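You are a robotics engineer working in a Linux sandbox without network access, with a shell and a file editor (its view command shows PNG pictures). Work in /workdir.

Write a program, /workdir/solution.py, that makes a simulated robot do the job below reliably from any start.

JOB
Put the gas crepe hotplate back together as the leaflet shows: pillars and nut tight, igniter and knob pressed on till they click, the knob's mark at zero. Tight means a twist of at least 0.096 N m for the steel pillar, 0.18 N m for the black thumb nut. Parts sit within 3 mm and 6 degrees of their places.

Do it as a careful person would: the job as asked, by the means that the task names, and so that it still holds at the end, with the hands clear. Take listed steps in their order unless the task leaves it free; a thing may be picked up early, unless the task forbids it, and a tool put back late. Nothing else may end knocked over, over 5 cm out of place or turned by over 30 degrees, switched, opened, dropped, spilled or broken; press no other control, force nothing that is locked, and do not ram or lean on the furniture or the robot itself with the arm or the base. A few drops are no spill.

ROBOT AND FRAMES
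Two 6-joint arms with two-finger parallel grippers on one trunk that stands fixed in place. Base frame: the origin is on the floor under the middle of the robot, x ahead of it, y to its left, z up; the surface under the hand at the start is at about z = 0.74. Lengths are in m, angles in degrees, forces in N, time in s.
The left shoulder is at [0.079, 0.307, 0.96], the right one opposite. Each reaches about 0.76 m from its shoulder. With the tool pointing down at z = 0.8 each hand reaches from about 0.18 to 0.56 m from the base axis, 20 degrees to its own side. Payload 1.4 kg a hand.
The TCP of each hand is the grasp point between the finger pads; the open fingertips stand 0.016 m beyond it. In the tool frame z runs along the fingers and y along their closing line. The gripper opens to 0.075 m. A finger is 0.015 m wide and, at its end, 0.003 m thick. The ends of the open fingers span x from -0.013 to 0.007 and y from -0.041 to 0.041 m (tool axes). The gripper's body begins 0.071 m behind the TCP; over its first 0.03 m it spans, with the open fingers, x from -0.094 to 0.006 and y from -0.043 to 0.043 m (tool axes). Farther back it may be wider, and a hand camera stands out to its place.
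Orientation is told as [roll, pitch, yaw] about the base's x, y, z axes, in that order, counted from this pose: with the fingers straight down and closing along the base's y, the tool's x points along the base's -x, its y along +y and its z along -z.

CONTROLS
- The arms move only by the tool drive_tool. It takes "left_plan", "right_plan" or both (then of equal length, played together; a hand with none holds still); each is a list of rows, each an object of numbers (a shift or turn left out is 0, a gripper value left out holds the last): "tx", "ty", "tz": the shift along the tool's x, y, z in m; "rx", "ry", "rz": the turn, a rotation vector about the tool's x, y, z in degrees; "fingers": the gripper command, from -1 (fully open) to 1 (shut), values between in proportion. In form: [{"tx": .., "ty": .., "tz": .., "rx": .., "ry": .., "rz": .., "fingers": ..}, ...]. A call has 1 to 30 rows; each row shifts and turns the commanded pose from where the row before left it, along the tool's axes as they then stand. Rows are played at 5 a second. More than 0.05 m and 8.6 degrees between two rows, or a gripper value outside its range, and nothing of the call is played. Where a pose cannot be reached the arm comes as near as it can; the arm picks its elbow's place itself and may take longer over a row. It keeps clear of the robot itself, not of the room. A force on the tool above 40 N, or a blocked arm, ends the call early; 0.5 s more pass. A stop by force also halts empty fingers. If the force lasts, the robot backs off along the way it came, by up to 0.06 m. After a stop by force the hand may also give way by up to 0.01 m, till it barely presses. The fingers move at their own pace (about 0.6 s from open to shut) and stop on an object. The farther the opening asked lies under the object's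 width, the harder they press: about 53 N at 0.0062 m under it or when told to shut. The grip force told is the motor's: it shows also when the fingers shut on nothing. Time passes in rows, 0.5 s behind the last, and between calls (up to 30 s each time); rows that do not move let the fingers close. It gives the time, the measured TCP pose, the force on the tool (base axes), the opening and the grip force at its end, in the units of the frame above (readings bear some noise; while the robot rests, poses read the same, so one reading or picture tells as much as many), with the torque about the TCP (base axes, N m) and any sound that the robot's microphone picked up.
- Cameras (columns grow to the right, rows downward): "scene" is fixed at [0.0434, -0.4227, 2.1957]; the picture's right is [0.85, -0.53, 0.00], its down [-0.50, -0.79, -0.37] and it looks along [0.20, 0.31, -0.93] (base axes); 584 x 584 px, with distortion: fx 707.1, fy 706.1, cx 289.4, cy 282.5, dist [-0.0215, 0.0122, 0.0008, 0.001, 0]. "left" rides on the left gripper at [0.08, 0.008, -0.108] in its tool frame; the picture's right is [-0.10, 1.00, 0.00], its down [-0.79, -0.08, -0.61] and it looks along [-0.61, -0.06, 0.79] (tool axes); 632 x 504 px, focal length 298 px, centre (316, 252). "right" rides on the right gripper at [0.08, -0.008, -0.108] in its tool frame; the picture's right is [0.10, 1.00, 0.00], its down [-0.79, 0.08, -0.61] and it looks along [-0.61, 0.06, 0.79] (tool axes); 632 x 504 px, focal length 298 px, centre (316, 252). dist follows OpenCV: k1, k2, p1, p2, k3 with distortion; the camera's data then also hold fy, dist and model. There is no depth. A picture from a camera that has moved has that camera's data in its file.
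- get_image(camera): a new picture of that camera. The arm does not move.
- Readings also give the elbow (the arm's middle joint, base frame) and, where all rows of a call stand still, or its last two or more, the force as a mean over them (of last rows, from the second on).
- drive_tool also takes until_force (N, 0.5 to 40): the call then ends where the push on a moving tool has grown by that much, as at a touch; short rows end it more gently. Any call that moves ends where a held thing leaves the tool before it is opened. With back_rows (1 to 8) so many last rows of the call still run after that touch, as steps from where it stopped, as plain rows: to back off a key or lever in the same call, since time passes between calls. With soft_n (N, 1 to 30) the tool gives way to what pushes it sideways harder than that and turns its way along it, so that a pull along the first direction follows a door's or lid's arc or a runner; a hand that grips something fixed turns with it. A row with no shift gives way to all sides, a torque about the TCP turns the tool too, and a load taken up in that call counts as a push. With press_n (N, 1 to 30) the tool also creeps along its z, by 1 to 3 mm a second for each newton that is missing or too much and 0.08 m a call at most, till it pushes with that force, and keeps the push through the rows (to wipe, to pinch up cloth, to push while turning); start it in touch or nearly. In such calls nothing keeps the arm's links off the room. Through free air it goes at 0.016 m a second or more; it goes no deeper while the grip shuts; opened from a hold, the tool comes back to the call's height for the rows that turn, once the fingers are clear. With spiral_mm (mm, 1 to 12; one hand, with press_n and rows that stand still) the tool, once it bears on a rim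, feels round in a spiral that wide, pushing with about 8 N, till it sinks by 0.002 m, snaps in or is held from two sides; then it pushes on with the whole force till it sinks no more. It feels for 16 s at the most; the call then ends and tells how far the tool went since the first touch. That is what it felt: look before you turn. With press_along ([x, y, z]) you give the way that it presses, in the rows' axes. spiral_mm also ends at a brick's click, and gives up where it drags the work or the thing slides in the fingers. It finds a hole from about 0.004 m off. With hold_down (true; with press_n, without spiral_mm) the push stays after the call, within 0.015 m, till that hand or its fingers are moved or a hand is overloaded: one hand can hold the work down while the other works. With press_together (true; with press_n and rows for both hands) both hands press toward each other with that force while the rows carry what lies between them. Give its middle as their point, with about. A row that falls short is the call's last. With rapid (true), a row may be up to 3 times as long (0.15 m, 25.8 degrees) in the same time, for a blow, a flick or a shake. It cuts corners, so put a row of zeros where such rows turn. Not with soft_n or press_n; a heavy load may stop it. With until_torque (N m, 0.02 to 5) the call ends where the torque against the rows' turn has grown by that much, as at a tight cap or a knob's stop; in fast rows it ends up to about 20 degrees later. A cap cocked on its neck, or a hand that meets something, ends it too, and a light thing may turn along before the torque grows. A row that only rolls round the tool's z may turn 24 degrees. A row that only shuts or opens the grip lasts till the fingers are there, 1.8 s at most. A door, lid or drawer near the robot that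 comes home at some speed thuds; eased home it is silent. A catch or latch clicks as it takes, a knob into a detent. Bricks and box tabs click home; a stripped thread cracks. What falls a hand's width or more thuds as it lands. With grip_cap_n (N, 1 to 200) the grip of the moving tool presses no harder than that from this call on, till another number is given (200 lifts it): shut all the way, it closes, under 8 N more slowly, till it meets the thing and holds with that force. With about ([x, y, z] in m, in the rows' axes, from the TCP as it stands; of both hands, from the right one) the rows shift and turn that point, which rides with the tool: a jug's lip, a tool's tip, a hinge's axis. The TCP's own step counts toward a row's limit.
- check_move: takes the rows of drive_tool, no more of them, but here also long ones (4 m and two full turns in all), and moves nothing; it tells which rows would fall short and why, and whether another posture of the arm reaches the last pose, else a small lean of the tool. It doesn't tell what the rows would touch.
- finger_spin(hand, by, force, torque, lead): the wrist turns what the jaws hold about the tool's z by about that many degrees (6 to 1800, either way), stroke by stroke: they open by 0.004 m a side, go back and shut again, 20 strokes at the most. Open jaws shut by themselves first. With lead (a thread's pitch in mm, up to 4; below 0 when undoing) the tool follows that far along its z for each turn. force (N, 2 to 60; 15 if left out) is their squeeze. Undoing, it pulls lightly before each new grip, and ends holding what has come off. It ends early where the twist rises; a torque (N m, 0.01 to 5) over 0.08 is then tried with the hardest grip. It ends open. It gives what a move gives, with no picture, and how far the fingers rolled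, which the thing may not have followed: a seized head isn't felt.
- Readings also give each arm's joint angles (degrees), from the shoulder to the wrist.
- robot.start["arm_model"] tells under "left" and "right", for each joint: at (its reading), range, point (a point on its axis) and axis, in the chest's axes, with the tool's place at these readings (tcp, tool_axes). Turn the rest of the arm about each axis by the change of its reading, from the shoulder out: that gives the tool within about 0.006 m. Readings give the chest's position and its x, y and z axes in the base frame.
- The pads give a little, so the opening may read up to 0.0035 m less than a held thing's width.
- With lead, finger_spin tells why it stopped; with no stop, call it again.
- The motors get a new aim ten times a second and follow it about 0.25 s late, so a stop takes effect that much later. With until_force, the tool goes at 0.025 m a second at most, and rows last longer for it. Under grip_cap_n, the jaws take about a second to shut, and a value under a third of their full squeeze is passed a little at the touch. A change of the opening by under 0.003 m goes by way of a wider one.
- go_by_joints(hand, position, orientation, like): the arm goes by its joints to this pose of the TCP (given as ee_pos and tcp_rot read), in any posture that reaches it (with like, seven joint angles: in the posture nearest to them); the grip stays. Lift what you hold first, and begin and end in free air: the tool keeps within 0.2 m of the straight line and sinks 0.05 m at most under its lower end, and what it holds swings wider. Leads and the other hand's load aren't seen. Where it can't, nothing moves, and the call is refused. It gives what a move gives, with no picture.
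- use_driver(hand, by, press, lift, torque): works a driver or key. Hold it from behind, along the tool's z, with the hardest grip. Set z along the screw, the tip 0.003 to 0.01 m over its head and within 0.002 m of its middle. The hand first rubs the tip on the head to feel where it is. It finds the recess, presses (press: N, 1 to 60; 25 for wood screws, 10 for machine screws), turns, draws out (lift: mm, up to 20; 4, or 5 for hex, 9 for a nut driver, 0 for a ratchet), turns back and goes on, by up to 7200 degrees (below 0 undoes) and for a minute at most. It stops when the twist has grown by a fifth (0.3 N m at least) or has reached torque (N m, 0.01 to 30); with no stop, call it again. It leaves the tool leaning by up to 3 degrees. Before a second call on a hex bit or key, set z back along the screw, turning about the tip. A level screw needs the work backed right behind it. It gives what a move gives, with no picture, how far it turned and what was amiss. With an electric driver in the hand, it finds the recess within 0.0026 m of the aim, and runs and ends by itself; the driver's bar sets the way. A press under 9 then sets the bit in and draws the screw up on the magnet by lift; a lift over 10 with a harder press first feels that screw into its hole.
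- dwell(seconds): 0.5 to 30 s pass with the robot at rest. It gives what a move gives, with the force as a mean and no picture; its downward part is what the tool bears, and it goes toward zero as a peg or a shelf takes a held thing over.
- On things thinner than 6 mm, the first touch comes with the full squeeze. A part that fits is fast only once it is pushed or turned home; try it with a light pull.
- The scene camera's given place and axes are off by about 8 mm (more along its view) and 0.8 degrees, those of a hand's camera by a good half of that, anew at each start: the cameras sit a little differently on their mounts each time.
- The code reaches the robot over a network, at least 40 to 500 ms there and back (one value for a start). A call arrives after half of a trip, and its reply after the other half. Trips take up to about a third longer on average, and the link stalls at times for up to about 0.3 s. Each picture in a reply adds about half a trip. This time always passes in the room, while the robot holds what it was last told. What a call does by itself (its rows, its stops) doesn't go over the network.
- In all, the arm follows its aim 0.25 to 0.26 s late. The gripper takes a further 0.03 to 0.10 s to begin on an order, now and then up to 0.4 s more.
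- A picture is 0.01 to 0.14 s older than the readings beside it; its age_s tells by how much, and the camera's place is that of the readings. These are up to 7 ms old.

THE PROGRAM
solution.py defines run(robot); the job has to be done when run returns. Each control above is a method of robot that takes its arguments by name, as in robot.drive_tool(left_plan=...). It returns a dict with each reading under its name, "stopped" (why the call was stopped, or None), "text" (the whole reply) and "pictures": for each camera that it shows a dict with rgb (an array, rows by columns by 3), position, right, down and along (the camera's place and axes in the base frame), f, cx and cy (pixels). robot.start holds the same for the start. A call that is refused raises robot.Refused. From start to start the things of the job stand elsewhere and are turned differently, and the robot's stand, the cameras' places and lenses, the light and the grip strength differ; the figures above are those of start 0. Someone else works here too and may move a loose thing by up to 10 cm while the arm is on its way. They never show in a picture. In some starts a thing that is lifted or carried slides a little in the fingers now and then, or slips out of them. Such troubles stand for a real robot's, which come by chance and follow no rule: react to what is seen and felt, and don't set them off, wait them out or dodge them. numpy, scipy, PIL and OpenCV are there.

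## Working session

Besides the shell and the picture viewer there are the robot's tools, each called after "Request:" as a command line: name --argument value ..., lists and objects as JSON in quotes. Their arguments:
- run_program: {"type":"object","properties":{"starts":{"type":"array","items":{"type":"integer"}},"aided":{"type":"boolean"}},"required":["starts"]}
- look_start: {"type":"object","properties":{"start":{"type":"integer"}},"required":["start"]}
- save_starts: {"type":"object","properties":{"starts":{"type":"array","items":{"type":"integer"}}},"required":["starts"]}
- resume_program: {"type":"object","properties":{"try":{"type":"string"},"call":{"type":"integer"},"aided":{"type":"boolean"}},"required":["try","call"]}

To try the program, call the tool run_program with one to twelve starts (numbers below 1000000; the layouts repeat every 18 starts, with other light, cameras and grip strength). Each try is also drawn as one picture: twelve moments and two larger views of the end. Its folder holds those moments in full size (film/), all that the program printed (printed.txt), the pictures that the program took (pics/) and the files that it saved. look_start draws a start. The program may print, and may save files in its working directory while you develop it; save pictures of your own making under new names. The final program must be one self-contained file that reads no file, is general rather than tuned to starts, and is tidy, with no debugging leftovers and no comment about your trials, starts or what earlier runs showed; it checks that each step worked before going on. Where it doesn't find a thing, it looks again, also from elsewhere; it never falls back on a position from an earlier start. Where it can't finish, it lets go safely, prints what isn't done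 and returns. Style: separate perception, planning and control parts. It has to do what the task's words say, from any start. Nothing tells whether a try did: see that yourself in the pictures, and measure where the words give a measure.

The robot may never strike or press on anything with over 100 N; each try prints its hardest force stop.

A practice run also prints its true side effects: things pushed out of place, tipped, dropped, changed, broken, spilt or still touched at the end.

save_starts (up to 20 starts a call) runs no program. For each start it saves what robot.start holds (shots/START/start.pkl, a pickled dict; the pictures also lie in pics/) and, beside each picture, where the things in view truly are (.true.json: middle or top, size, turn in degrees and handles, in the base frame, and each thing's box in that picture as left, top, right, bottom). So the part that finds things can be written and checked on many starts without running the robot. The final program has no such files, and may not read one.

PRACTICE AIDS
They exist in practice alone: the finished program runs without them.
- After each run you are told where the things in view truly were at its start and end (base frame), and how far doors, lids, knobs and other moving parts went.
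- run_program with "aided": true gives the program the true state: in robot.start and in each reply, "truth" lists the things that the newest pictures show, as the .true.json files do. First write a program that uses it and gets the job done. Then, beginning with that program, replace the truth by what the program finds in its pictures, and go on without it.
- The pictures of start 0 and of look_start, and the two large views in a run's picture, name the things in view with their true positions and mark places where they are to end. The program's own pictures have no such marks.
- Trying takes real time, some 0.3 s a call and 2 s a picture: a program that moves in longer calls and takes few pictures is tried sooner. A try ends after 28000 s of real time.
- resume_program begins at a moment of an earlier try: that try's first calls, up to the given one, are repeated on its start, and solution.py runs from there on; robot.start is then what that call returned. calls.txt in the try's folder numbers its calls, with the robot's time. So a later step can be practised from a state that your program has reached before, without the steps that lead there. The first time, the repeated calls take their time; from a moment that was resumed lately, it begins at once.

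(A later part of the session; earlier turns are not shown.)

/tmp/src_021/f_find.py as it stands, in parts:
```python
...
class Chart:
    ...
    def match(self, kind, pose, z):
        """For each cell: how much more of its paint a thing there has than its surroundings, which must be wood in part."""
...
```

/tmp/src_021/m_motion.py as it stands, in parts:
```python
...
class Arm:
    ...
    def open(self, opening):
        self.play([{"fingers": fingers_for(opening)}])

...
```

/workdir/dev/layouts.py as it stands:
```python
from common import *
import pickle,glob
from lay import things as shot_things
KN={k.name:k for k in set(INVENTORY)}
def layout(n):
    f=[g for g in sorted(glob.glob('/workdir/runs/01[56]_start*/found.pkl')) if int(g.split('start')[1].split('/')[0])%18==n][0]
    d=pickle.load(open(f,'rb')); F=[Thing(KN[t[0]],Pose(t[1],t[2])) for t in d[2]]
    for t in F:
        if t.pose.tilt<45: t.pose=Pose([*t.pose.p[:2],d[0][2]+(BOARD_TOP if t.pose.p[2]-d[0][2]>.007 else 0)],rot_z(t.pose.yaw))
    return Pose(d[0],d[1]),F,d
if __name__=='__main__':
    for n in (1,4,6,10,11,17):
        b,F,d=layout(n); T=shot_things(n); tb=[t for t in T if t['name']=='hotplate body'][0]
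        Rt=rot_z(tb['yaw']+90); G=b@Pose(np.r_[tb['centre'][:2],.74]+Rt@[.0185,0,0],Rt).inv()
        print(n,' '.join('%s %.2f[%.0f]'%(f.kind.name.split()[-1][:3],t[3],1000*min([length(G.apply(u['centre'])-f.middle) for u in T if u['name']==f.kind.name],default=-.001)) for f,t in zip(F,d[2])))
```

```bash
cd /workdir; cat src/f_find.py
```

```text
# ======================================================================================
# Perception: finding things on the table
# ======================================================================================

CELL = 0.002
STANDING, LYING = (6, 6, 1, 0.2, 0.2, 4), (8, 8, 3, 8, 8, 10)
LEAST_MERIT = 0.27

# Each paint by its brightness, green to red and blue to red, as logarithms that are counted from the table's wood.
# Of each, the values at which the paint begins, is full, is still full, and ends.
ANY, GREYISH = (-9, -8, 8, 9), [(-0.12, 0.0, 8, 9), (0.1, 0.25, 0.75, 0.95)]
PAINTS = {"wood": [ANY, (-0.2, -0.1, 0.1, 0.2), (-0.3, -0.15, 0.15, 0.3)],
          "beech": [(-0.3, 0.0, 8, 9), (-0.2, -0.1, -0.05, -0.01), (-0.3, -0.15, 0.15, 0.3)],
          "grey": [ANY, *GREYISH], "white": [(-0.55, -0.25, 8, 9), *GREYISH],
          "black": [(-9, -8, -0.5, -0.15), *GREYISH], "glossy black": [(-9, -8, -0.45, 0.4), *GREYISH],
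          "brass": [ANY, (-0.35, -0.2, 8, 9), (-9, -8, -0.45, -0.2)], "copper": [ANY, (-9, -8, -0.35, -0.2), ANY],
          "blue": [ANY, ANY, (0.65, 0.9, 8, 9)]}
TINT_STEPS = (np.arange(256) - 128) / 100


def tints(view):
    """Logarithms of brightness, of green to red and of blue to red."""
    logs = np.log(cv2.GaussianBlur(np.float32(view.rgb), (0, 0), 0.8) + 6)
    return np.stack([logs.mean(-1), logs[..., 1] - logs[..., 0], logs[..., 2] - logs[..., 0]], -1)


def wood_tint(views):
    """The usual tint of the table in one camera's pictures."""
    samples = np.concatenate([tints(view)[view.clear > 0][::40] for view in views])
    return np.median(samples[(samples[:, 2] < -0.25) & (samples[:, 2] > -1.0) & (samples[:, 1] > -0.35)], 0)


def paint_share(view, paint):
    """A map, 0 to 255, of a paint in a dyed view."""
    table = np.uint8([np.interp(TINT_STEPS, corners, (0, 255, 255, 0)) for corners in PAINTS[paint]])
    light, green, blue = cv2.split(cv2.LUT(view.tints, np.ascontiguousarray(table.T[None])))
    return cv2.multiply(cv2.multiply(light, green, scale=1 / 255), blue, scale=1 / 255)


def dye(view, wood):
    """Gives the view its tints, counted from the wood and from the table's brightness in this very view."""
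    def steps(values):
        return np.uint8(np.clip(values * 100 + 128.5, 0, 255))

    offsets = tints(view) - wood.astype(np.float32)
    view.tints = steps(offsets)
    table = (paint_share(view, "wood") > 230) & (view.clear > 0)
    if table.sum() > 20000:
        view.tints[..., 0] = steps(offsets[..., 0] - np.clip(np.median(offsets[table, 0]), -0.3, 0.3))


def unhidden(outline, pose, eye, others):
    """The part of an outline, in the frame of this pose, that the other things leave in sight."""
    for other in others:
        there = other.pose.inv() @ pose
        outline = outline.where(~hidden_by(other.kind.solids, there.apply(outline.points), there.apply(eye)))
    return outline


def fit_thing(thing, views, spread, reaches=(5, 3, 2), others=(), pivot=None):
    """Lays a thing's outline on the edges in the views. The spread is that of its shift (mm) and turn (degrees)
    about its middle, or about a pivot and along the pivot's axes.

    Returns the thing in its new pose, the share of its outline that lies on edges, and how many samples were in sight."""
    pivot = pivot or Pose(thing.middle)
    from_pivot = pivot.inv() @ thing.pose

    def moved(x):
        return pivot @ Pose().nudged(x) @ from_pivot

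    def outline(eye):
        return unhidden(thing.kind.outline(eye), thing.pose, eye, others)

    sights = [(view, outline, lambda x, camera=view.camera.inv(): camera @ moved(x)) for view in views]
    x, _, agree, count = fit_edges(sights, np.zeros(6), 0, spread, reaches)
    return Thing(thing.kind, moved(x)), agree / max(count, 1), count


def seek_thing(thing, view, spread, others=(), pivot=None):
    """As fit_thing in one view, for a thing that may be far off: it also starts from the best of many guesses."""
    pivot = pivot or Pose(thing.middle)
    nudges = np.random.default_rng(0).normal(size=(400, 6)) * spread * 1.5
    guesses = [pivot @ Pose().nudged(x) @ pivot.inv() @ thing.pose for x in nudges]
    outline = thing.kind.outline(thing.pose.inv().apply(view.camera.p))
    scores = placement_scores(view, outline, [view.camera.inv() @ pose for pose in guesses], 3)
    fits = [fit_thing(Thing(thing.kind, pose), [view], spread, (9, 5, 3, 2), others, pivot)
            for pose in [thing.pose] + [guesses[k] for k in np.argsort(-scores)[:4]]]
    return max(fits, key=lambda fit: fit[1] + 0.1 * (fit is fits[0]))


def best_views(views, thing, count):
    """The views that show the thing from nearest and highest."""
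    points = thing.pose.apply(thing.kind.outline(np.array([0.1, 0.0, 0.3])).points)

    def worth(view):
        offset = view.camera.p - thing.pose.p
        return view.shows(view.project(points)).mean() * offset[2] / length(offset) ** 2

    ranked = sorted(((worth(view), k) for k, view in enumerate(views)), reverse=True)[:count]
    return [views[k] for value, k in ranked if value > max(0.3 * ranked[0][0], 0.5)]


def turn_thing(thing, views):
    """The plate or the knob, turned so that its handles or its mark lie on theirs in the views."""
    outline, step, full = (handles_outline, 2, 14) if thing.kind is PLATE else (mark_outline, 6, 100)

    def score(pose):
        return sum(placement_scores(view, outline(pose.inv().apply(view.camera.p)), [view.camera.inv() @ pose], 2, full=full)[0]
                   for view in views)

    return Thing(thing.kind, max((thing.pose @ Pose(R=rot_z(turn)) for turn in range(0, thing.kind.repeat, step)), key=score))


def orient_thing(thing, views, others):
    """A lying part, fitted anew and with its foot at the right end. One that fell beside the peg board has its foot there."""
    def evidence(guess):
        total = 0.0
        for view in views:
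            pose = fit_thing(guess, [view], (1.5, 1.5, 1.5, 1, 1, 1), (3, 2), others)[0].pose
            eye, to_camera = pose.inv().apply(view.camera.p), view.camera.inv() @ pose
            edges = Edges(view, unhidden(ends_outline(thing.kind, eye), pose, eye, others), to_camera, 2)
            total += (edges.support(to_camera, 0.6) - 0.5 * len(edges.weight)) * (0.2 / length(eye)) ** 2
        return total

    def toppled(guess):
        return any(other.kind is BOARD and other.distance(guess.pose.p) < 0.008 for other in others)

    thing = fit_thing(thing, views, LYING, (9, 5, 3, 2), others)[0]
    guesses = [fit_thing(end, views, LYING, (5, 3, 2), others)[0] for end in (thing, thing.reversed())]
    dbg("ends", [evidence(guess) for guess in guesses], [toppled(guess) for guess in guesses], guesses[0].middle * 1000, guesses[0].pose.R[:, 2])  #DBG
    return max(guesses, key=lambda guess: evidence(guess) + 12 * toppled(guess))


def stances(kind, table):
    """The ways in which a thing may rest over the origin: poses, and the level at which it shows best."""
    turns = {BURNER: range(0, 60, 6), BOARD: range(0, 180, 4), LEAFLET: range(-30, 31, 2)}.get(kind, [0])
    found = [([Pose(UP * table, rot_z(turn)) for turn in turns], table + kind.level)]
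    if kind in (PILLAR, IGNITER):
        found.append(([Pose(UP * (table + BOARD_TOP))], table + BOARD_TOP + kind.level))
        lying = Pose([-kind.body_height / 2, 0, table + 0.011], rot_y(90))
        found.append(([Pose(R=rot_z(turn)) @ lying for turn in range(0, 180, 12)], table + 0.014))
    return found


def clash(first, second):
    """Whether two things could not both be where they are."""
    if first.kind.radius > second.kind.radius:
        first, second = second, first
    if second.kind in (BOARD, PLATE):
        return first.pose.tilt < 45 and second.distance(first.pose.raised(0.003).p) < -0.001
    axis = first.pose.apply(np.outer(np.linspace(0.15, 0.85, 6) * first.kind.height, UP))
    return second.distance(axis).min() < min(0.6 * first.kind.radius, 0.01)


def depth_within(border, point):
    return cv2.pointPolygonTest(border, (float(point[0]), float(point[1])), True)


class Chart:
    """Maps of a part of the table from above, put together from several views."""

    def __init__(self, views, table, middle, reach, known, border=None):
        self.views, self.table, self.known, self.maps = views, table, [], {}
        self.corner = np.asarray(middle[:2]) - reach
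        self.shape = tuple(int(2 * r / CELL) for r in reach)
        x, y = (np.float32(self.corner[k] + CELL * np.arange(self.shape[k])) for k in range(2))
        self.points = np.stack(np.broadcast_arrays(x[:, None], y[None], np.float32(0)), -1)
        self.clear, self.weights = [view.clear * np.uint8(255) for view in views], []
        for view in views:
            offset = self.points + np.float32(UP * table - view.camera.p)
            square = np.einsum("ijk,ijk->ij", offset, offset)
            ahead = offset @ np.float32(view.camera.R[:, 2]) > 0.08
            self.weights.append(np.float32((view.camera.p[2] - table) / 255) / square * (square < 0.3) * ahead)
        self.wood = self.level("wood", table)
        self.border = self.table_border() if border is None else border
        for thing in known:
            self.learn(thing)

    def table_border(self):
        """The outline round the large stretches of wood."""
        wood = cv2.morphologyEx(np.uint8(self.wood > 0.5), cv2.MORPH_OPEN, np.ones((15, 15), np.uint8))
        _, labels, stats, _ = cv2.connectedComponentsWithStats(wood)
        large = (labels > 0) & (stats[labels, cv2.CC_STAT_AREA] > 0.25 * stats[1:, cv2.CC_STAT_AREA].max())
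        return cv2.convexHull(self.points[large][:, :2].copy())

    def learn(self, thing):
        """Takes a thing as known; a tall one is blotted out of the views."""
        self.known.append(thing)
        hull = {BODY: np.r_[circle(PAN_RADIUS, 0.0, ANY_EDGE, 30).points, circle(PAN_RADIUS, PAN_RIM, ANY_EDGE, 30).points],
                LEAFLET: np.array(list(itertools.product([0], np.linspace(-0.21, 0.21, 15), np.linspace(0, 0.3, 15)))) @ rot_y(29).T}
        if thing.kind in hull:
            for view, clear in zip(self.views, self.clear):
                seen = view.camera.inv().apply(thing.pose.apply(hull[thing.kind]))
                if (seen[:, 2] > 0.03).any():
                    cv2.fillConvexPoly(clear, cv2.convexHull(np.int32(view.pixels(seen[seen[:, 2] > 0.03]))), 0)
            self.maps = {}

    def level(self, paint, z):
        """The mean share of a paint, over the views, on the level plane at height z."""
        if (paint, z) not in self.maps:
            total = np.zeros(self.shape + (2,), np.float32) + np.float32([0, 0.3])
            for view, clear, weight in zip(self.views, self.clear, self.weights):
                lens = np.array([[view.f, 0, view.centre[0]], [0, view.f, view.centre[1]], [0, 0, 1]])
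                grid = np.c_[[0, CELL, 0], [CELL, 0, 0], np.r_[self.corner, z] - view.camera.p]
                total += weight[..., None] * cv2.warpPerspective(
                    np.dstack([paint_share(view, paint) & clear, clear]), lens @ view.camera.R.T @ grid, self.shape[::-1],
                    flags=cv2.INTER_LINEAR | cv2.WARP_INVERSE_MAP)
            self.maps[paint, z] = total[..., 0] / total[..., 1]
        return self.maps[paint, z]

    def match(self, kind, pose, z):
        """For each cell: how much more of its paint a thing there has than its surroundings, which must be wood in part."""
        half = int((kind.radius + (kind.height / 2 if pose.tilt > 45 else 0) + 0.014) / CELL)
        steps = np.arange(-half, half + 1) * CELL
        inside = np.uint8(Thing(kind, pose).distance(np.stack(np.broadcast_arrays(steps[:, None], steps[None], z), -1)) < 0)
        away = cv2.distanceTransform(1 - inside, cv2.DIST_L2, 3) * CELL
        inside, ring = (np.float32(mask / mask.sum()) for mask in (inside, (away > 0.004) & (away < 0.012)))
        contrast = cv2.filter2D(self.level(kind.paint, z), -1, inside - ring, borderType=cv2.BORDER_CONSTANT)
        return contrast * (cv2.filter2D(self.wood, -1, ring, borderType=cv2.BORDER_CONSTANT) > 0.2)

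    def seeds(self, kind, count):
        """Likely poses of things of a kind, each with its contrast."""
        for poses, z in stances(kind, self.table):
            score, best, left = np.zeros(self.shape, np.float32), np.zeros(self.shape, np.uint8), count
            for k, pose in enumerate(poses):
                match = self.match(kind, pose, z)
                best[match > score], score = k, np.maximum(match, score)
            while left and score.max() > 0.15:
                cell = np.unravel_index(np.argmax(score), self.shape)
                seed = Thing(kind, poses[best[cell]].shifted(self.points[cell]))
                if self.possible(seed):
                    left -= 1
                    yield seed, float(score[cell])
                cv2.circle(score, (int(cell[1]), int(cell[0])), int(np.clip(kind.radius, 0.016, 0.05) / CELL), 0, -1)

    def possible(self, thing):
        if depth_within(self.border, thing.middle) < -0.004:
            return False
        on_board = thing.pose.tilt < 45 and thing.pose.p[2] > self.table + BOARD_TOP / 2
        if on_board and not any(other.kind is BOARD and other.distance(thing.pose.p) < 0.005 for other in self.known):
            return False
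        return not any(clash(thing, other) for other in self.known if other.kind is not BOARD or not on_board)

    def candidates(self, kind, count):
        """Fitted things of a kind with their merits."""
        found = []
        for seed, contrast in self.seeds(kind, count):
            views, lying, seed_height = best_views(self.views, seed, 5), seed.pose.tilt > 45, seed.pose.p[2]
            if not views:
                continue
            if kind in (PLATE, KNOB):
                seed = turn_thing(fit_thing(seed, views, STANDING, (14, 9, 5) if kind is PLATE else (5, 3))[0], views)
            ends = [seed, seed.reversed()] if kind is IGNITER and lying else [seed]
            reaches = (5, 3, 2) if isinstance(kind, Turned) else (14, 9, 5, 3, 2)
            thing, share, _ = max((fit_thing(end, views, LYING if lying else STANDING, reaches) for end in ends), key=lambda fit: fit[1])
            if not lying:
                thing.pose = Pose([*thing.pose.p[:2], seed_height], rot_z(thing.pose.yaw))
            thing.merit = share * math.sqrt(contrast) * min(1.0, 0.5 + 0.2 * len(views))
            if thing.merit > LEAST_MERIT:
                found.append(thing)
        return found

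    def find(self, wanted):
        """The best set of things that do not clash; wanted lists a kind as often as it is missing."""
        found = []
        for paint in dict.fromkeys((kind.paint, isinstance(kind, Turned) or kind) for kind in wanted):
            kinds = [kind for kind in wanted if (kind.paint, isinstance(kind, Turned) or kind) == paint]
            pool = [thing for kind in dict.fromkeys(kinds) for thing in self.candidates(kind, len(kinds) + 2)]
            pool.sort(key=lambda thing: -thing.merit)
            for thing in max((best_set([first] + pool, kinds) for first in pool), default=[],
                             key=lambda things: sum(thing.merit - 0.2 for thing in things)):
                self.learn(thing)
                found.append(thing)
        return found


def best_set(pool, kinds):
    """Takes things in their order, as long as their kind is wanted and they do not clash."""
    chosen = []
    for thing in pool:
        if sum(other.kind is thing.kind for other in chosen) < kinds.count(thing.kind) and not any(clash(thing, other) for other in chosen):
            chosen.append(thing)
    return chosen
```

```bash
cd /workdir; cat src/l_plan.py; sed -n 1,167p src/k_space.py
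```

```text
# ======================================================================================
# Planning: holds, and the legs by which a part gets to its seat
# ======================================================================================

YAWS = np.arange(0, 360, 10)
STAGING_COST, DRAG_COST, TROUBLE_COST = 2.5, 10.0, 3.0
STROKE_REACH, BODY_SHIFT = 0.705, 0.041
SHIELD_FLARE = 8.0

# For each kind: the width between the pads, the height of the fingertips over its foot, and the grip force.
GRIPS = {PILLAR: (0.018, 0.040, 35), IGNITER: (0.016, 0.031, 25), SLEEVE: (0.025, 0.005, 20), NUT: (0.027, 0.0065, 25),
         CAP: (0.0255, 0.004, 20), KNOB: (0.035, 0.006, 30), BURNER: (0.0355, 0.0118, 45), SHIELD: (0.005, 0.006, 55),
         PLATE: (0.005, None, 200), POST: (0.012, 0.022, 200)}


# For each kind, over its seat: the top of its peg, and a height that it gets under only by going on.
FITS = {PILLAR: (0.010, 0.0065), IGNITER: (0.012, 0.006), SHIELD: (0.054, 0.004), SLEEVE: (0.0505, 0.004), BURNER: (0.0305, 0.004),
        NUT: (0.012, 0.008), CAP: (0.009, 0.004), PLATE: (0.007, 0.007), KNOB: (0.012, 0.006)}


class Hold:
    """A way to hold a part: the tool's pose in the part's frame, before a turn about the part's axis.

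    A hold that drags has the shut fingers lying on the part's top."""

    def __init__(self, kind, tool, cost=0.0, drags=False):
        self.kind, self.tool, self.cost, self.drags = kind, tool, cost, drags
        self.width, _, self.force = GRIPS[kind]
        self.opening = 0.0 if drags else self.width + (0.014 if kind in (SHIELD, PLATE) else 0.012)

    def at(self, pose, yaw):
        return pose @ Pose(R=rot_z(yaw)) @ self.tool

    def way_out(self, pose, yaw):
        """The direction in which the open fingers come off the part."""
        return pose.R @ rot_z(yaw) @ HANDLES[0].R[:, 2] if self.kind is PLATE else UP


def pinch(point, lean, pad):
    """The leaning tool that has a point (x, z) of its pads at this point."""
    R = tool_axes(0, lean)
    return Pose(point - R @ [pad[0], 0.0, pad[1]], R)


def holds_of(kind):
    height = GRIPS[kind][1]
    if kind in (PILLAR, IGNITER):
        return [Hold(kind, pinch(UP * (height + 0.012 * (60 < lean < 80)), lean, (-0.003, 0.016 if abs(lean) < 80 else 0.012)))
                for lean in (-100, -90, -55, -50, -45, -40, -20, -10, 0, 10, 20, 30, 37, 44, 50, 55, 60, 65, 70, 90, 100)]
    if kind is POST:
        return [Hold(kind, pinch(UP * height, lean, (-0.003, 0.008))) for lean in (30, 37, 44, 50, 55)]
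    if kind is PLATE:
        return [Hold(kind, HANDLES[0] @ Pose(R=rot_z(turn)) @ pinch(np.array([HANDLE_LEG, 0, -0.031]), lean, (-0.002, 0.0165)),
                     abs(lean - 20) / 30) for turn in (0, 180) for lean in (5, 15, 25, 35, 45)]
    corners = [(lean, (-0.003 + 0.007 * np.clip(lean / 30, -1, 1), 0.017)) for lean in (-38, -30, -20, -10, 0, 10, 20, 30, 37, 44, 50, 54)]
    if kind is SHIELD:
        walls = [Pose([0.0, side * 0.077, height], rot_x(-side * SHIELD_FLARE)) for side in (-1, 1)]
        return [Hold(kind, wall @ pinch(np.zeros(3), lean, pad)) for lean, pad in corners for wall in walls]
    return [Hold(kind, pinch(UP * height, lean, pad)) for lean, pad in corners]


def drags_of(kind):
    """The flat of the fingers on the far half of a part's top: this reaches farther than any pinch."""
    top = np.array([0.006, 0.0, HUB_TOP if kind is BURNER else kind.height])
    axes = [tool_axes(0, lean) @ rot_z(roll) for lean in (42, 48, 53, 57, 60, 63, 65) for roll in (-90, 90)]
    return [Hold(kind, Pose(top - R @ [-0.003, 0.0, 0.016] + UP * 0.0035, R), drags=True) for R in axes]


HOLDS = {kind: holds_of(kind) for kind in GRIPS}
DRAGS = {kind: drags_of(kind) for kind in (SLEEVE, BURNER, NUT, CAP, KNOB)}


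def tool_costs(linkage, tools, balls, space, rises=(0.0, 0.02, 0.045), lift=0.015):
    """How awkward it is to bring the tool down to each pose, the last lift of the way straight; infinite where it cannot be done.

    An elbow that is nearly straight is dear, because the motors then sense forces that are not there."""
    leans = np.array([angle_between(tool.R[:, 2], -UP) for tool in tools])
    margins = np.array([joint_margin(linkage.joints(tool)) if lean < 72 else 0 for tool, lean in zip(tools, leans)])
    costs, good = np.full(len(tools), math.inf), np.nonzero(margins > 1.5)[0]
    if len(good):
        tools = [tools[k] for k in good]
        lifted = np.array([linkage.joints(tool.raised(lift)) for tool in tools])
        margins = np.minimum(margins[good], [joint_margin(q) for q in lifted])
        bends = np.minimum(lifted[:, 2], [linkage.joints(tool)[2] for tool in tools])
        gap, floor = (np.reshape(gaps, (len(good), -1)).min(1) for gaps in space.gaps(balls, [t.raised(z) for t in tools for z in rises]))
        low = np.array([space.table + 0.008 - (tool.apply(HAND_BALLS[:, :3])[:, 2] - HAND_BALLS[:, 3]).min() for tool in tools])
        own = own_gaps(linkage.hand, balls, tools)
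        terms = [leans[good] / 35, (14 - margins) / 9, (LEAST_BEND + 3 - bends) / 3, (0.008 - gap) / 0.004, low / 0.004, (0.012 - own) / 0.008]
        total = np.sum(np.maximum(terms, 0) ** 2, 0) + [TROUBLE_COST * space.troubles(linkage.hand, tool) for tool in tools]
        costs[good] = np.where((gap > 0.001) & (floor > 0.0012) & (margins > 0.8) & (own > -0.004), total, math.inf)
    return costs


def levelled(pose):
    """The pose of a lying round part, rolled so that its y axis is level."""
    y = unit(np.cross(UP, pose.R[:, 2]))
    return Pose(pose.p, np.c_[np.cross(y, pose.R[:, 2]), y, pose.R[:, 2]]) if pose.tilt > 45 else pose


def hold_costs(linkage, holds, pose, space, lift=0.015):
    """The cost of each hold, at each yaw, on a part with this pose."""
    kind, costs = holds[0].kind, np.full((len(holds), len(YAWS)), math.inf)
    step = 180 if pose.tilt > 45 or kind is PLATE else 60 if kind is BURNER and not holds[0].drags else 10
    if length((pose.p - arm_base(linkage.hand))[:2]) < 0.77 + kind.radius:
        for row, hold in enumerate(holds):
            tools = [hold.at(pose, yaw) for yaw in YAWS[::step // 10]]
            costs[row, ::step // 10] = hold.cost + tool_costs(linkage, tools, gripper_balls(hold.opening), space, lift=lift)
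    return costs


class Leg:
    """One carry of a part by one hand, to its seat or to a stop on the table."""

    def __init__(self, hand, thing, hold, yaw, goal, cost):
        self.hand, self.thing, self.hold, self.yaw, self.goal, self.cost, self.final = hand, thing, hold, yaw, goal, cost, False


def best_leg(hand, thing, goal, first, second):
    """The leg by the cheapest hold that suits the tables of costs at both of its ends."""
    period = thing.kind.repeat // 10 or 1
    first, second = (costs.reshape(len(costs), -1, period) for costs in (first, second))
    total = first.min(1) + second.min(1)
    row, offset = np.unravel_index(np.argmin(total), total.shape)
    pick, place = (YAWS[np.argmin(costs[row, :, offset]) * period + offset] for costs in (first, second))
    return Leg(hand, thing, HOLDS[thing.kind][row], pick, goal @ Pose(R=rot_z(place - pick)), total[row, offset])


def free_spots(radius, space, border, hands, count):
    """Places on the table, well apart, where a part can be left between two legs."""
    points = np.array([(x, y, space.table) for x in np.arange(0.26, 0.72, 0.02) for y in np.arange(-0.7, 0.7, 0.02)])
    room = np.min([thing.distance(points + UP * 0.004) for thing in space.things], 0) - radius
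    room = np.minimum(room, [depth_within(border, point) - radius for point in points])
    reach = np.max([np.linalg.norm((points - arm_base(hand))[:, :2], axis=1) for hand in hands], 0)
    worth = np.where((room > 0.012) & (reach < 0.68), np.minimum(room, 0.06) - 0.25 * np.abs(reach - 0.45), -math.inf)
    spots = []
    while len(spots) < count and np.isfinite(worth.max()):
        spots.append(points[np.argmax(worth)])
        worth[np.linalg.norm(points - spots[-1], axis=1) < 0.05] = -math.inf
    return spots


def laid(kind, spot, turn):
    """The pose of a long part that lies on its side over a spot."""
    return Pose(spot, rot_z(turn)) @ Pose([-kind.height / 2, 0.0, kind.radius], rot_y(90))


def plan_put_down(linkage, kind, in_tool, opening, space, border):
    """A free place on the table for a held part, standing if that can be done; None if there is none."""
    standing = [Pose(spot, rot_z(yaw)) for spot in free_spots(kind.radius, space, border, [linkage.hand], 8) for yaw in YAWS]
    lying = [laid(kind, spot, yaw) @ Pose(R=rot_z(roll)) for spot in free_spots(kind.height / 2, space, border, [linkage.hand], 4)
             for yaw in YAWS[::3] for roll in YAWS if kind in (PILLAR, IGNITER)]
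    for poses in filter(None, (standing, lying)):
        costs = tool_costs(linkage, [pose @ in_tool.inv() for pose in poses], gripper_balls(opening), space)
        if np.isfinite(costs.min()):
            return poses[int(np.argmin(costs))]
    return None


class Route:
    """The ways in which one part can get from where it is to a seat."""

    def __init__(self, linkages, thing, seat, space, border):
        thing.pose = levelled(thing.pose)
        self.linkages, self.thing, self.seat, self.space, self.border = linkages, thing, seat, space.without(thing), border
        self.picks = {hand: self.costs(hand, thing.pose) for hand in HANDS}
        self.places = {hand: self.costs(hand, seat, FITS[thing.kind][0] + 0.005) for hand in HANDS}

    def costs(self, hand, pose, lift=0.015):
        return hold_costs(self.linkages[hand], HOLDS[self.thing.kind], pose, self.space, lift)

    def direct(self):
        for hand in HANDS:
            leg = best_leg(hand, self.thing, self.seat, self.picks[hand], self.places[hand])
            leg.final = True
            yield leg

    def staged(self, first, second):
        """Legs that stand the part on the table, from where the second hand takes it on."""
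        thing = self.thing
        for spot in free_spots(thing.kind.radius, self.space, self.border, (first, second), 8):
            stops = {hand: self.costs(hand, Pose(spot)) for hand in {first, second}}
            for steps in range(thing.kind.repeat // 10 or 1):
                there, onward = (np.roll(stops[hand], -steps, 1) for hand in (first, second))
                leg = best_leg(first, thing, Pose(spot, rot_z(10 * steps)), self.picks[first], there)
                leg.cost += STAGING_COST + best_leg(second, thing, self.seat, onward, self.places[second]).cost
                yield leg

    def relaid(self, hand):
        """Legs that lay a lying part down elsewhere, from where it can be stood up."""
        thing, kind = self.thing, self.thing.kind
        spots = free_spots(kind.height / 2, self.space, self.border, [hand], 8)
        standing = np.min([self.costs(hand, Pose(spot)) for spot in spots] or [self.places[hand]], 0)
        for spot, turn in itertools.product(spots, range(0, 360, 30)):
            pose = laid(kind, spot, turn)
            there = self.costs(hand, pose)
            leg = best_leg(hand, thing, pose, self.picks[hand], there)
            leg.cost += 2 * STAGING_COST + best_leg(hand, thing, pose, there, standing).cost
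            yield leg

    def dragged(self, hand):
        """Legs that draw a far part nearer."""
        thing, linkage, holds = self.thing, self.linkages[hand], DRAGS[self.thing.kind]
        inward = (arm_base(hand) - thing.pose.p)[:2]
        first = hold_costs(linkage, holds, thing.pose, self.space) if length(inward) > 0.68 else np.full(1, math.inf)
        for turn, way in itertools.product((0, -25, 25), (0.055, 0.03)) if np.isfinite(first.min()) else ():
            goal = thing.pose.shifted(bearing(heading(inward) + turn) * way)
            lane = np.linspace(thing.pose.p, goal.p, 6)[1:] + UP * 0.005
            if all(other.distance(lane).min() > thing.kind.radius + 0.004 for other in self.space.things):
                total = np.maximum(first, hold_costs(linkage, holds, goal, self.space))
                row, column = np.unravel_index(np.argmin(total), total.shape)
                yield Leg(hand, thing, holds[row], YAWS[column], goal, DRAG_COST + total[row, column] / 4 + abs(turn) / 20 - 20 * way)

    def first_leg(self):
        """The first leg of the cheapest way, or None."""
        thing, legs = self.thing, list(self.direct())

        def dearer_than(cost):
            return min(leg.cost for leg in legs) > cost

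        for first, second in itertools.product(HANDS, HANDS):
            if dearer_than(self.picks[first].min() + self.places[second].min() + STAGING_COST + 1):
                legs += self.staged(first, second)
        if np.isfinite(min(costs.min() for costs in self.places.values())):
            for hand in HANDS:
                if thing.pose.tilt > 45 and dearer_than(self.picks[hand].min() + 2 * STAGING_COST + 6):
                    legs += self.relaid(hand)
            if thing.pose.tilt < 45 and thing.kind in DRAGS and min(costs.min() for costs in self.picks.values()) > 6:
                legs += self.dragged(nearest_hand(thing.pose.p))
        best = min(legs, key=lambda leg: leg.cost)
        return best if np.isfinite(best.cost) else None


def plan_stroke(linkage, kind, pose, space):
    """The hold with the widest free swing about a part's axis: its worth, itself, and the yaws at which its strokes begin and end."""
    options = []
    for hold in HOLDS[kind]:
        balls = gripper_balls(hold.opening)
        costs = tool_costs(linkage, [hold.at(pose, yaw) for yaw in range(0, 360, 5)], balls, space, (0.0,), 0.005)
        free = costs < min(costs.min() + 1.6, 1e9)
        for start in np.nonzero(free & ~np.roll(free, 1))[0]:
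            run = int(np.argmin(np.roll(free, -start))) - 1
            middle, half = 5 * start + 2.5 * run, min(2.5 * run, 100)
            if run > 2:
                options.append((math.log(half) - 0.25 * costs.min(), hold, middle + half, middle - half))
    return max(options, key=lambda option: option[0], default=None)


def reach_to(point):
    return min(length((point - arm_base(hand))[:2]) for hand in HANDS)


def plan_body_shift(linkages, body, space):
    """The leg that slides the body, by its post, so that its farthest stud can be worked on; None if there is no need or way."""
    stud = max(((body @ seat).p for seat in SEATS[PILLAR]), key=reach_to)
    if reach_to(stud) < STROKE_REACH:
        return None
    rim = body.apply(np.concatenate([solid.corners for solid in BODY.solids[1:5]]) * [1, 1, 0] + UP * 0.01)
    others = [thing for thing in space.things if thing.kind is not BODY]
    shifts = [bearing(a) * BODY_SHIFT * share for a in range(130, 231, 5) for share in (1.0, 0.85, 0.7)]
    post = Thing(POST, body.raised(PAN_FLOOR))
    post.seat = Pose(UP * PAN_FLOOR)
    for shift in sorted(shifts, key=lambda shift: reach_to(stud + shift)):
        if all(other.distance(rim + shift * share).min() > 0.005 for other in others for share in (0.5, 0.75, 1.0)):
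            hand = nearest_hand(stud + shift)
            costs = hold_costs(linkages[hand], HOLDS[POST], post.pose, space) + np.abs(wrap(YAWS + body.yaw - heading(-shift))) / 20
            row, column = np.unravel_index(np.argmin(costs), costs.shape)
            if np.isfinite(costs[row, column]):
                return Leg(hand, post, HOLDS[POST][row], YAWS[column], post.pose.shifted(shift), costs[row, column])
    return None


class Hunt:
    """Where a hidden peg may be, after the places at which a part did not go on."""

    OFFSETS = np.array([(x, y, 0.0) for x in np.arange(-6, 6.1, 0.4) for y in np.arange(-6, 6.1, 0.4)]) / 1000

    def __init__(self):
        self.belief = (1 + (np.linalg.norm(self.OFFSETS, axis=1) / 0.0025) ** 2) ** -2.5

    def nearness(self, offset):
        return np.exp(-(np.linalg.norm(self.OFFSETS - offset, axis=1) / 0.0011) ** 3)

    def next_after(self, miss):
        self.belief *= 1 - 0.85 * self.nearness(miss)
        return max(self.OFFSETS, key=lambda offset: self.belief @ self.nearness(offset))
# ======================================================================================
# Planning: free space, paths and places to look from
# ======================================================================================

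FAR, OWN_MARGIN, LEAST_BEND = 0.03, 0.02, 34.0
SIGHT_LINE = np.array([-math.sin(math.radians(20)), 0.0, math.cos(math.radians(20))])


def finger_balls():
    """Balls (x, y, z, radius) that fill one finger, y counted from its pad."""
    balls = []
    for z, thickness in ((16, 3), (9, 3.6), (1, 4.6), (-9, 6), (-20, 9.5), (-33, 14), (-48, 19), (-64, 23)):
        r = thickness / 2
        front, back = 6 - 0.04 * z - r, -12 - 0.66 * (16 - z) + r
        balls += [(x, r, z, r) for x in np.linspace(back, front, 2 + int((front - back) / max(7, thickness)))]
    return np.array(balls) / 1000


def hand_balls():
    """Balls that fill the gripper's body, its rail, the camera on its bracket and the wrist."""
    balls = [(x, y, z, 18) for x in (-76, -55, -33, -12) for y in (-25, 0, 25) for z in (-89, -115, -140)]
    balls += [(x, y, -84, 13) for x in (-70, -45, -20, 0) for y in (-52, 52)]
    balls += [(x, y, z, 12) for x, z in ((83, -112), (70, -126)) for y in (-18, -6, 6, 18)]
    balls += [(48, 0, -135, 14), (24, 0, -140, 16), (-44, 0, -170, 40), (-44, 0, -215, 40)]
    return np.array(balls) / 1000


FINGER_BALLS, HAND_BALLS = finger_balls(), hand_balls()


def gripper_balls(opening):
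    finger = FINGER_BALLS + [0, opening / 2, 0, 0]
    return np.concatenate([finger, finger * [1, -1, 1, 1], HAND_BALLS])


def load_balls(kind, in_tool):
    """Balls round a held thing, in the tool's frame."""
    if isinstance(kind, Turned):
        points, radius = np.outer(np.linspace(0.005, kind.height - 0.005, 5), UP), kind.radius
    else:
        points, radius = np.array([bearing(a) * r * kind.radius for a in range(0, 360, 12) for r in (0.3, 0.6, 0.95)]), 0.008
    return np.c_[in_tool.apply(points), np.full(len(points), radius)]


def rest_pose(hand):
    yaw = 40 * SIDE[hand]
    return Pose(arm_base(hand) + bearing(yaw) * 0.24 + UP * 0.02, tool_axes(yaw))


# What each hand can meet of the robot itself: the deck, the upper arms, and the other hand at rest.
DECK = Block(*DECK_CORNERS)
OWN_PARTS = {hand: [DECK, Drum(0.1, 0.96, 1.3, rest_pose(OTHER[hand]).p)] + [Drum(0.06, 0.86, 1.3, arm_base(side)) for side in HANDS]
             for hand in HANDS}


def own_gaps(hand, balls, poses):
    """For each pose, how far these balls are outside the margin that the robot keeps from itself."""
    points = np.array([pose.apply(balls[:, :3]) for pose in poses])
    gaps, near = np.full(len(poses), FAR), points[..., 0].min(1) < 0.4
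    if near.any():
        gaps[near] = (np.min([solid.distance(points[near]) for solid in OWN_PARTS[hand]], 0) - balls[:, 3]).min(1) - OWN_MARGIN
    return gaps


class Space:
    """The table and the things on it, as obstacles, and the hands' poses that have met with trouble."""

    def __init__(self, table, things, shunned=()):
        self.table, self.things, self.shunned = table, list(things), shunned

    def without(self, *things):
        return Space(self.table, [t for t in self.things if t not in things], self.shunned)

    def troubles(self, hand, pose):
        return sum(who == hand and length(other.p - pose.p) < 0.1 and np.trace(other.R.T @ pose.R) > 2.85 for who, other in self.shunned)

    def gaps(self, balls, poses):
        """For each pose, the least gap of these balls to the things, and that to the table."""
        points = np.array([pose.apply(balls[:, :3]) for pose in poses])
        radii = np.broadcast_to(balls[:, 3], points.shape[:2])
        gaps, above = np.full(radii.shape, FAR), points[..., 2] - radii - self.table
        for thing in self.things:
            if thing.pose.tilt < 45:
                near = ((above < thing.pose.p[2] - self.table + thing.kind.height + FAR)
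                        & (np.hypot(*np.moveaxis(points[..., :2] - thing.pose.p[:2], -1, 0)) - radii < thing.kind.radius + FAR))
            else:
                near = np.linalg.norm(points - thing.middle, axis=-1) - radii < thing.kind.height + FAR
            if near.any():
                gaps[near] = np.minimum(gaps[near], thing.distance(points[near]) - radii[near])
        return gaps.min(1), above.min(1)

    def clearance(self, balls, poses):
        return float(np.min(self.gaps(balls, poses)))


def within_reach(linkage, pose, anchor=None):
    """The pose, drawn in as far as the elbow needs and pushed out from the robot's own parts.

    No more is asked of it than holds for the anchor, a pose from which it was raised."""
    hand, balls = linkage.hand, gripper_balls(0.04)
    bend = min(LEAST_BEND, linkage.joints(anchor)[2] - 0.1) if anchor else LEAST_BEND
    gap = min(0.0, own_gaps(hand, balls, [anchor])[0] - 1e-4) if anchor else 0.0
    for _ in range(100):
        if linkage.joints(pose)[2] < bend:
            pose = pose.shifted(unit((arm_base(hand) - pose.p) * [1, 1, 0]) * 0.001)
        elif own_gaps(hand, balls, [pose])[0] < gap:
            pose = pose.shifted([0.002, 0.0, 0.0])
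        else:
            break
    return pose


def between(linkage, first, last):
    """Poses along the straight way in joint space."""
    a, b = clamped(linkage.joints(first)), clamped(linkage.joints(last))
    count = 2 + int(np.max(np.abs(b - a) * [1, 1, 1, 0.5, 0.5, 0.3]) / 1.5)
    return [linkage.pose(a + (b - a) * t) for t in np.linspace(0, 1, count)]


def column(linkage, pose, height, step=0.025):
    """Poses from this one up to a height, as straight as the arm allows."""
    rises = np.linspace(0, height - pose.p[2], 2 + int(max(height - pose.p[2], 0) / step))[1:]
    return [within_reach(linkage, pose.raised(rise), pose if rise < 0.04 else None) for rise in rises if rise > 0.001]


def crossings(linkage, first, last):
    """Ways from one pose to another: the straight one, then ways that swing out from the robot's chest."""
    yield [first, last]
    middle = linkage.pose(clamped((linkage.joints(first) + linkage.joints(last)) / 2))
    for out in (0.05, 0.1) if middle.p[0] < 0.35 else ():
        yield [first, middle.shifted([out, 0.0, 0.0]), last]


def plan_path(linkage, start, goal, space, balls, margin=0.018):
    """Up, across and down again, at the lowest height that keeps the margins; it halts at the corners."""
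    best, best_room = None, -math.inf
    for height in min(start.p[2], goal.p[2]) + np.arange(0, 0.3, 0.015):
        up, down = column(linkage, start, height), column(linkage, goal, height)
        for way in crossings(linkage, ([start] + up)[-1], ([goal] + down)[-1]):
            poses = [pose for a, b in zip(way, way[1:]) for pose in between(linkage, a, b)]
            own = own_gaps(linkage.hand, balls, poses)
            room = min(space.clearance(balls, poses) - margin, own.min() - min(own[0], own[-1], 0.0) + 0.003)
            if room > best_room:
                best, best_room = up + up[-1:] + way[1:-1] + down[-1:] + down[::-1] + [goal], room
            if room >= 0:
                return best
    return best


def plan_look(linkage, target, distance, space, earlier=(), steep=1.0, floor=0.0, side=None):
    """A tool pose whose camera sees the target from about that distance, unlike the earlier poses, and if it can from a side."""
    hand, balls, options = linkage.hand, gripper_balls(MAX_OPENING), []
    toward, others = heading(target - arm_base(hand)), [linkage.joints(pose) for pose in earlier]
    leans, turns = (range(-40, 45, 10), range(-75, 76, 15)) if side is None else (range(-60, 45, 10), range(-105, 106, 15))
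    for scale, lean, turn in itertools.product((1, 1.25, 1.55, 1.9, 2.4, 3.0), leans, turns):
        R = tool_axes(toward + turn, lean)
        pose = Pose(target - R @ (SIGHT_LINE * distance * scale + MOUNT[hand].p), R)
        q = linkage.joints(pose)
        if joint_margin(q) > 5 and q[2] > LEAST_BEND and pose.p[2] > space.table + floor:
            likeness = max((1 - min(length((q - other) * [1, 1, 1, 1, 1, 0.6]) / 55, 1) for other in others), default=0)
            slant = ((lean + 10) / 50) ** 2 if side is None else (angle_between(-R @ SIGHT_LINE, side) / 30) ** 2
            options.append((2 * math.log(scale) + steep * slant + 0.2 * (turn / 75) ** 2 + 3 * likeness, pose))
    for _, pose in sorted(options, key=lambda option: option[0]):
        sight = np.linspace(pose.apply(MOUNT[hand].p), target + [-0.01, 0.0, 0.0], 20)
        if space.clearance(balls, [pose]) > 0.025 and own_gaps(hand, balls, [pose])[0] > 0.005 and DECK.distance(sight).min() > 0:
            return pose
    return None
```

```bash
cd /workdir; ls runs | tail -30 | tr '\n' ' '; echo; cat dev/f.sh; cat > dev/z1.py <<'E'
import re,glob,sys,collections
import numpy as np
rows=[]
for f in sorted(sum((glob.glob('/workdir/runs/%s*/trace.txt'%r) for r in sys.argv[1:]),[])):
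    cur=None
    for l in open(f):
        m=re.match(r'\d+ (\d+)s == (.*?) (left|right) (True|False) .*lean (\d+)/(\d+)',l)
        if m: cur=dict(f=f.split('/')[-2],kind=m[2],final=m[4]=='True',lean=int(m[6]),dabs=0,overs=0,bad='');rows.append(cur)
        elif cur and ' dab ' in l: cur['dabs']+=1
        elif cur and ' over ' in l: cur['overs']+=1
        elif cur and '!!' in l: cur['bad']+='!'
for k in dict.fromkeys(r['kind'] for r in rows):
    s=k[-8:].ljust(8)
    for lo,hi in((0,25),(25,41),(41,56),(56,200)):
        R=[r for r in rows if r['kind']==k and r['final'] and r['overs'] and lo<=r['lean']<hi]
        s+=' | %2d: 0dab %2d few %2d many %2d'%(len(R),sum(r['dabs']==0 for r in R),sum(0<r['dabs']<=10 and r['overs']==1 for r in R),sum(r['overs']>1 for r in R))
    print(s)
E
python3 dev/z1.py 018 019 020 021; grep -h "left the tool" runs/0{1,2}*/trace.txt | cut -c1-150 | head -20
```

```text
018_start91 018_start94 018_start95 018_start96 019_start108 019_start110 019_start111 019_start113 019_start114 019_start115 019_start116 019_start117 019_start121 019_start122 019_start123 019_start124 020_start125 020_start126 021_start127 021_start128 021_start129 021_start131 021_start132 021_start133 021_start134 021_start135 021_start139 021_start140 021_start141 021_start144 
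#!/bin/bash
# f.sh start a b [exclude] [width]
d=$(ls -d /workdir/runs/*_start$1 | tail -1)
awk -v a=$2 -v b=$3 '$1>=a && $1<=b' $d/trace.txt | grep -vE "^[0-9]* [0-9]*s (turn stop|examine|zzz$4)" | sed -E 's/ +/ /g; s/\[ /[/g; s/ \]/]/g' | cut -c1-${5:-140}
l pillar | 29: 0dab 27 few  2 many  0 |  6: 0dab  5 few  1 many  0 |  6: 0dab  4 few  0 many  2 |  4: 0dab  0 few  1 many  3
 igniter | 12: 0dab 11 few  1 many  0 |  1: 0dab  0 few  0 many  1 |  0: 0dab  0 few  0 many  0 |  3: 0dab  0 few  0 many  3
p shield | 14: 0dab  6 few  3 many  5 |  2: 0dab  1 few  1 many  0 |  1: 0dab  0 few  0 many  1 |  0: 0dab  0 few  0 many  0
r sleeve |  6: 0dab  6 few  0 many  0 |  3: 0dab  2 few  1 many  0 |  4: 0dab  1 few  2 many  1 |  0: 0dab  0 few  0 many  0
r burner |  3: 0dab  3 few  0 many  0 |  7: 0dab  7 few  0 many  0 |  3: 0dab  1 few  0 many  2 |  0: 0dab  0 few  0 many  0
humb nut |  4: 0dab  2 few  2 many  0 |  1: 0dab  1 few  0 many  0 |  7: 0dab  0 few  2 many  5 |  0: 0dab  0 few  0 many  0
lame cap | 40: 0dab 35 few  2 many  3 | 17: 0dab  9 few  6 many  2 |  9: 0dab  4 few  3 many  2 |  0: 0dab  0 few  0 many  0
ng plate | 16: 0dab 14 few  0 many  2 |  3: 0dab  3 few  0 many  0 |  0: 0dab  0 few  0 many  0 |  0: 0dab  0 few  0 many  0
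gas knob |  9: 0dab  7 few  2 many  1 |  0: 0dab  0 few  0 many  0 |  0: 0dab  0 few  0 many  0 |  0: 0dab  0 few  0 many  0
313 992s !! the left arm stopped: stopped in row 7 (left hand): the held thing left the tool; the commanded pose is now the measured one 
326 1034s !! the left arm stopped: stopped in row 10 (left hand): the held thing left the tool; the commanded pose is now the measured one 
340 1082s !! the left arm stopped: stopped in row 10 (left hand): the held thing left the tool; the commanded pose is now the measured one 
353 1125s !! the left arm stopped: stopped in row 12 (left hand): the held thing left the tool; the commanded pose is now the measured one 
365 1169s !! the left arm stopped: stopped in row 11 (left hand): the held thing left the tool; the commanded pose is now the measured one 
266 788s !! the left arm stopped: stopped in row 9 (left hand): the held thing left the tool; the commanded pose is now the measured one 
279 834s !! the left arm stopped: stopped in row 9 (left hand): the held thing left the tool; the commanded pose is now the measured one 
292 880s !! the left arm stopped: stopped in row 10 (left hand): the held thing left the tool; the commanded pose is now the measured one 
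304 923s !! the left arm stopped: stopped in row 12 (left hand): the held thing left the tool; the commanded pose is now the measured one 
316 966s !! the left arm stopped: stopped in row 12 (left hand): the held thing left the tool; the commanded pose is now the measured one 
328 1009s !! the left arm stopped: stopped in row 10 (left hand): the held thing left the tool; the commanded pose is now the measured one 
391 1044s !! the right arm stopped: stopped in row 4 (right hand): the held thing left the tool; the commanded pose is now the measured one 
346 853s !! the left arm stopped: stopped in row 5 (left hand): the held thing left the tool; the commanded pose is now the measured one 
564 1445s !! the right arm stopped: stopped in row 13 (right hand): the held thing left the tool; the commanded pose is now the measured one 
686 1621s !! the right arm stopped: stopped in row 4 (right hand): the held thing left the tool; the commanded pose is now the measured one 
692 1853s !! the left arm stopped: stopped in row 29 (left hand): the held thing left the tool; the commanded pose is now the measured one 
462 1283s !! the right arm stopped: stopped in row 20 (right hand): the held thing left the tool; the commanded pose is now the measured one 
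```

```bash
cd /workdir; cat dev/p14.py | head -40; for s in 127 128 129 131 132 133 134 135 139 140 141 144; do echo -n "L$((s%18)) $s: "; grep -h " survey " runs/021_start$s/trace.txt | sed -E 's/.*table [0-9.]+ (\[[^]]*\]) (-?[0-9.]+).*/\1 \2/' | tr '\n' ' '; grep -h "==" runs/021_start$s/trace.txt | sed -E 's/^[0-9]+ [0-9]+s == ([a-z]+ )*([a-z]{3})[a-z]* (left|right) (True|False) .*lean ([0-9]+).([0-9]+).*/\2\4\6/; s/True/ /; s/False/~/' | grep -v body | uniq | tr '\n' ',' | cut -c1-170; echo; done
```

```text
from layouts import *
import time
L={h:Linkage(h,np.zeros(10)) for h in HANDS}
def lean(T): return round(angle_between(T.R[:,2],-UP))
only=[k for k in SEATS if k.name.split()[-1][:3] in sys.argv[1].split(',')] or list(SEATS)
for n in map(int,sys.argv[2:]):
    b,F,d=layout(n); t0=time.time(); o=[]
    border=d[3] if len(d)>3 else np.float32(b.apply([[-.25,-.6,0],[.4,-.6,0],[.4,.6,0],[-.25,.6,0]])[:,None,:2])
    for kind,seats in SEATS.items():
        todo=[t for t in F if t.kind is kind]
        for seat in seats:
            if not todo: o.append('MISSING'); continue
            th=min(todo,key=lambda t:(t.pose.tilt>45,length(t.middle-b.p))); todo.remove(th); S=b@seat; txt=kind.name.split()[-1][:3]+':'
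            if kind is KNOB: th.pose=th.pose@Pose(R=rot_z(n*100))
            if th.pose.tilt>45:
                bo=[t for t in F if t.kind is BOARD][0]
                th.pose=min((th,th.reversed()),key=lambda t:bo.distance(t.pose.p)).pose; txt+='L'
                th.pose=Pose(th.pose.p,turn_onto(th.pose.R[:,2],th.pose.R[:,2]*[1,1,0])@th.pose.R) if th.middle[2]-b.p[2]<.0122 else th.pose
                th.pose=th.pose.raised(max(0,b.p[2]+kind.radius-th.middle[2]))
            if kind in only:
              for k in range(4):
                sp=Space(b.p[2],F+[Thing(BODY,b)]); g=Route(L,th,S,sp,border).first_leg()
                if g is None: txt+='NONE'; break
                txt+='%s%s%d/%d'%(g.hand[0],'D'*g.hold.drags,lean(g.hold.at(th.pose,g.yaw)),lean(g.hold.at(g.goal,g.yaw)))+'(%.1f)'%g.cost+('' if g.final else '>'); th.pose=g.goal
                if g.final: break
            th.pose=S
            if kind not in only: continue
            if kind in(PILLAR,NUT):
                st=[plan_stroke(L[h],kind,S,sp.without(th)) for h in HANDS]; txt+='['+','.join('%d@%d'%(x[2]-x[3],lean(x[1].tool)) if x else '-' for x in st)+']'
            o.append(txt)
    print(n,' '.join(o),'%.0fs'%(time.time()-t0),flush=True)
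L1 127: [438.  176.  741.9] 0.1 pil 0,ign 10,shi 8,sle 37,bur 37,nut 50,nut 0,cap 0,cap 20,cap 0,cap 20,cap 10,pla 18,

L2 128: [670.5  -3.1 739.7] -0.3 pil 65,pil 30,pil 44,ign 30,ign~0,ign 65,shi 38,sle 44,bur 44,nut 44,cap 54,cap 50,

L3 129: [549.1  26.4 740.5] -0.2 pil 44,pil 0,pil 30,ign~0,ign 65,

L5 131: [401.3 131.2 741. ] -1.2 pil 0,pil 10,pil 44,pil 65,pil 30,ign 20,shi 8,sle 0,bur 30,nut 20,cap 0,cap 30,cap 20,cap 38,cap 30,cap 20,cap 38,pla 18,

L6 132: [463.4 183.9 740.6] -2.9 pil 0,ign 10,shi 8,sle 44,bur 30,nut 50,cap 44,cap 20,cap 0,cap 37,cap 30,pla 18,kno 10,

L7 133: [450.6  73.6 740.5] -0.1 pil 20,pil 0,ign~10,ign 65,shi 8,sle~0,sle 0,bur~0,bur 30,nut~37,nut 0,cap 30,cap 20,cap 44,cap 0,cap 30,cap~30,cap 10,cap 0,

L8 134: [588.5  23.  740.1] 0.2 pil 50,pil~0,pil 55,pil 70,ign 20,shi 45,shi 8,shi 31,

L9 135: [494.8 -25.  739.7] -0.2 pil 30,pil 0,pil 60,ign 0,shi 8,sle 0,bur 10,nut 37,nut 44,cap 30,cap 20,cap 0,pla 18,kno 0,kno 10,kno 0,

L13 139: [546.4 -92.1 739.5] 0.8 pil 37,pil 10,pil~0,pil 0,ign 20,shi 8,sle 10,bur 50,nut~53,nut 54,nut~53,nut 50,nut~53,nut~48,

L14 140: [487.6  76.2 741.8] -2.4 pil 20,pil 0,pil~10,pil 45,ign 10,shi 38,sle 30,bur 30,nut 30,cap 10,cap 30,cap 54,cap 10,cap 0,cap 30,cap 0,pla 18,kno 10,

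L15 141: [561.   20.  740.4] 2.8 pil 44,pil 0,pil 30,ign~0,ign~45,ign 10,shi 8,sle~63,sle 50,bur 30,nut 54,cap 37,cap 30,cap 20,pla 27,pla 36,pla 27,kno 0,

L0 144: [434.   63.9 739.7] -2.9 pil 10,pil 0,pil 60,pil 0,ign 10,shi 8,sle 44,bur 20,nut 10,cap 10,cap 0,cap 10,cap 0,pla 18,kno 0,
```

```bash
cd /workdir; cat >> dev/z1.py <<'E'
print([(r['f'][:3]+':'+r['f'][9:],r['kind'].split()[-1][:3],r['lean'],r['dabs']) for r in rows if r['final'] and r['dabs']>3 and r['lean']<41 and r['f'][:3]>='019'])
E
python3 dev/z1.py 019 020 021 | tail -1; grep -n "== blue" runs/021_start133/trace.txt runs/021_start134/trace.txt | cut -c1-100
```

```text
[('019:121', 'ign', 20, 5), ('019:121', 'shi', 8, 19), ('021:132', 'cap', 37, 4), ('021:133', 'shi', 8, 30), ('021:133', 'shi', 8, 7), ('021:133', 'cap', 0, 30), ('021:133', 'cap', 30, 30), ('021:134', 'shi', 8, 30), ('021:134', 'shi', 8, 30), ('021:135', 'pla', 18, 30), ('021:135', 'kno', 0, 9), ('021:139', 'shi', 8, 21), ('021:140', 'cap', 10, 30), ('021:140', 'cap', 0, 30), ('021:140', 'cap', 30, 10), ('021:140', 'pla', 18, 10), ('021:141', 'shi', 8, 6), ('021:141', 'cap', 37, 30), ('021:141', 'cap', 37, 7), ('021:144', 'kno', 0, 4)]
runs/021_start133/trace.txt:164:360 959s == blue drip shield left True  cost 1.1 lean 8/8 [ 423.9 -1
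runs/021_start133/trace.txt:168:373 989s == blue drip shield left True  cost 1.1 lean 8/8 [ 456.1 -1
runs/021_start133/trace.txt:244:468 1226s == blue drip shield left True  cost 1.1 lean 8/8 [440.   6
runs/021_start134/trace.txt:174:406 949s == blue drip shield right True  cost 4.4 lean 45/45 [ 755.4
runs/021_start134/trace.txt:238:490 1150s == blue drip shield right True  cost 1.7 lean 8/8 [ 700.  
runs/021_start134/trace.txt:307:582 1372s == blue drip shield right True  cost 1.7 lean 8/8 [ 700.  
runs/021_start134/trace.txt:378:677 1602s == blue drip shield right True  cost 2.6 lean 31/31 [ 700.
```

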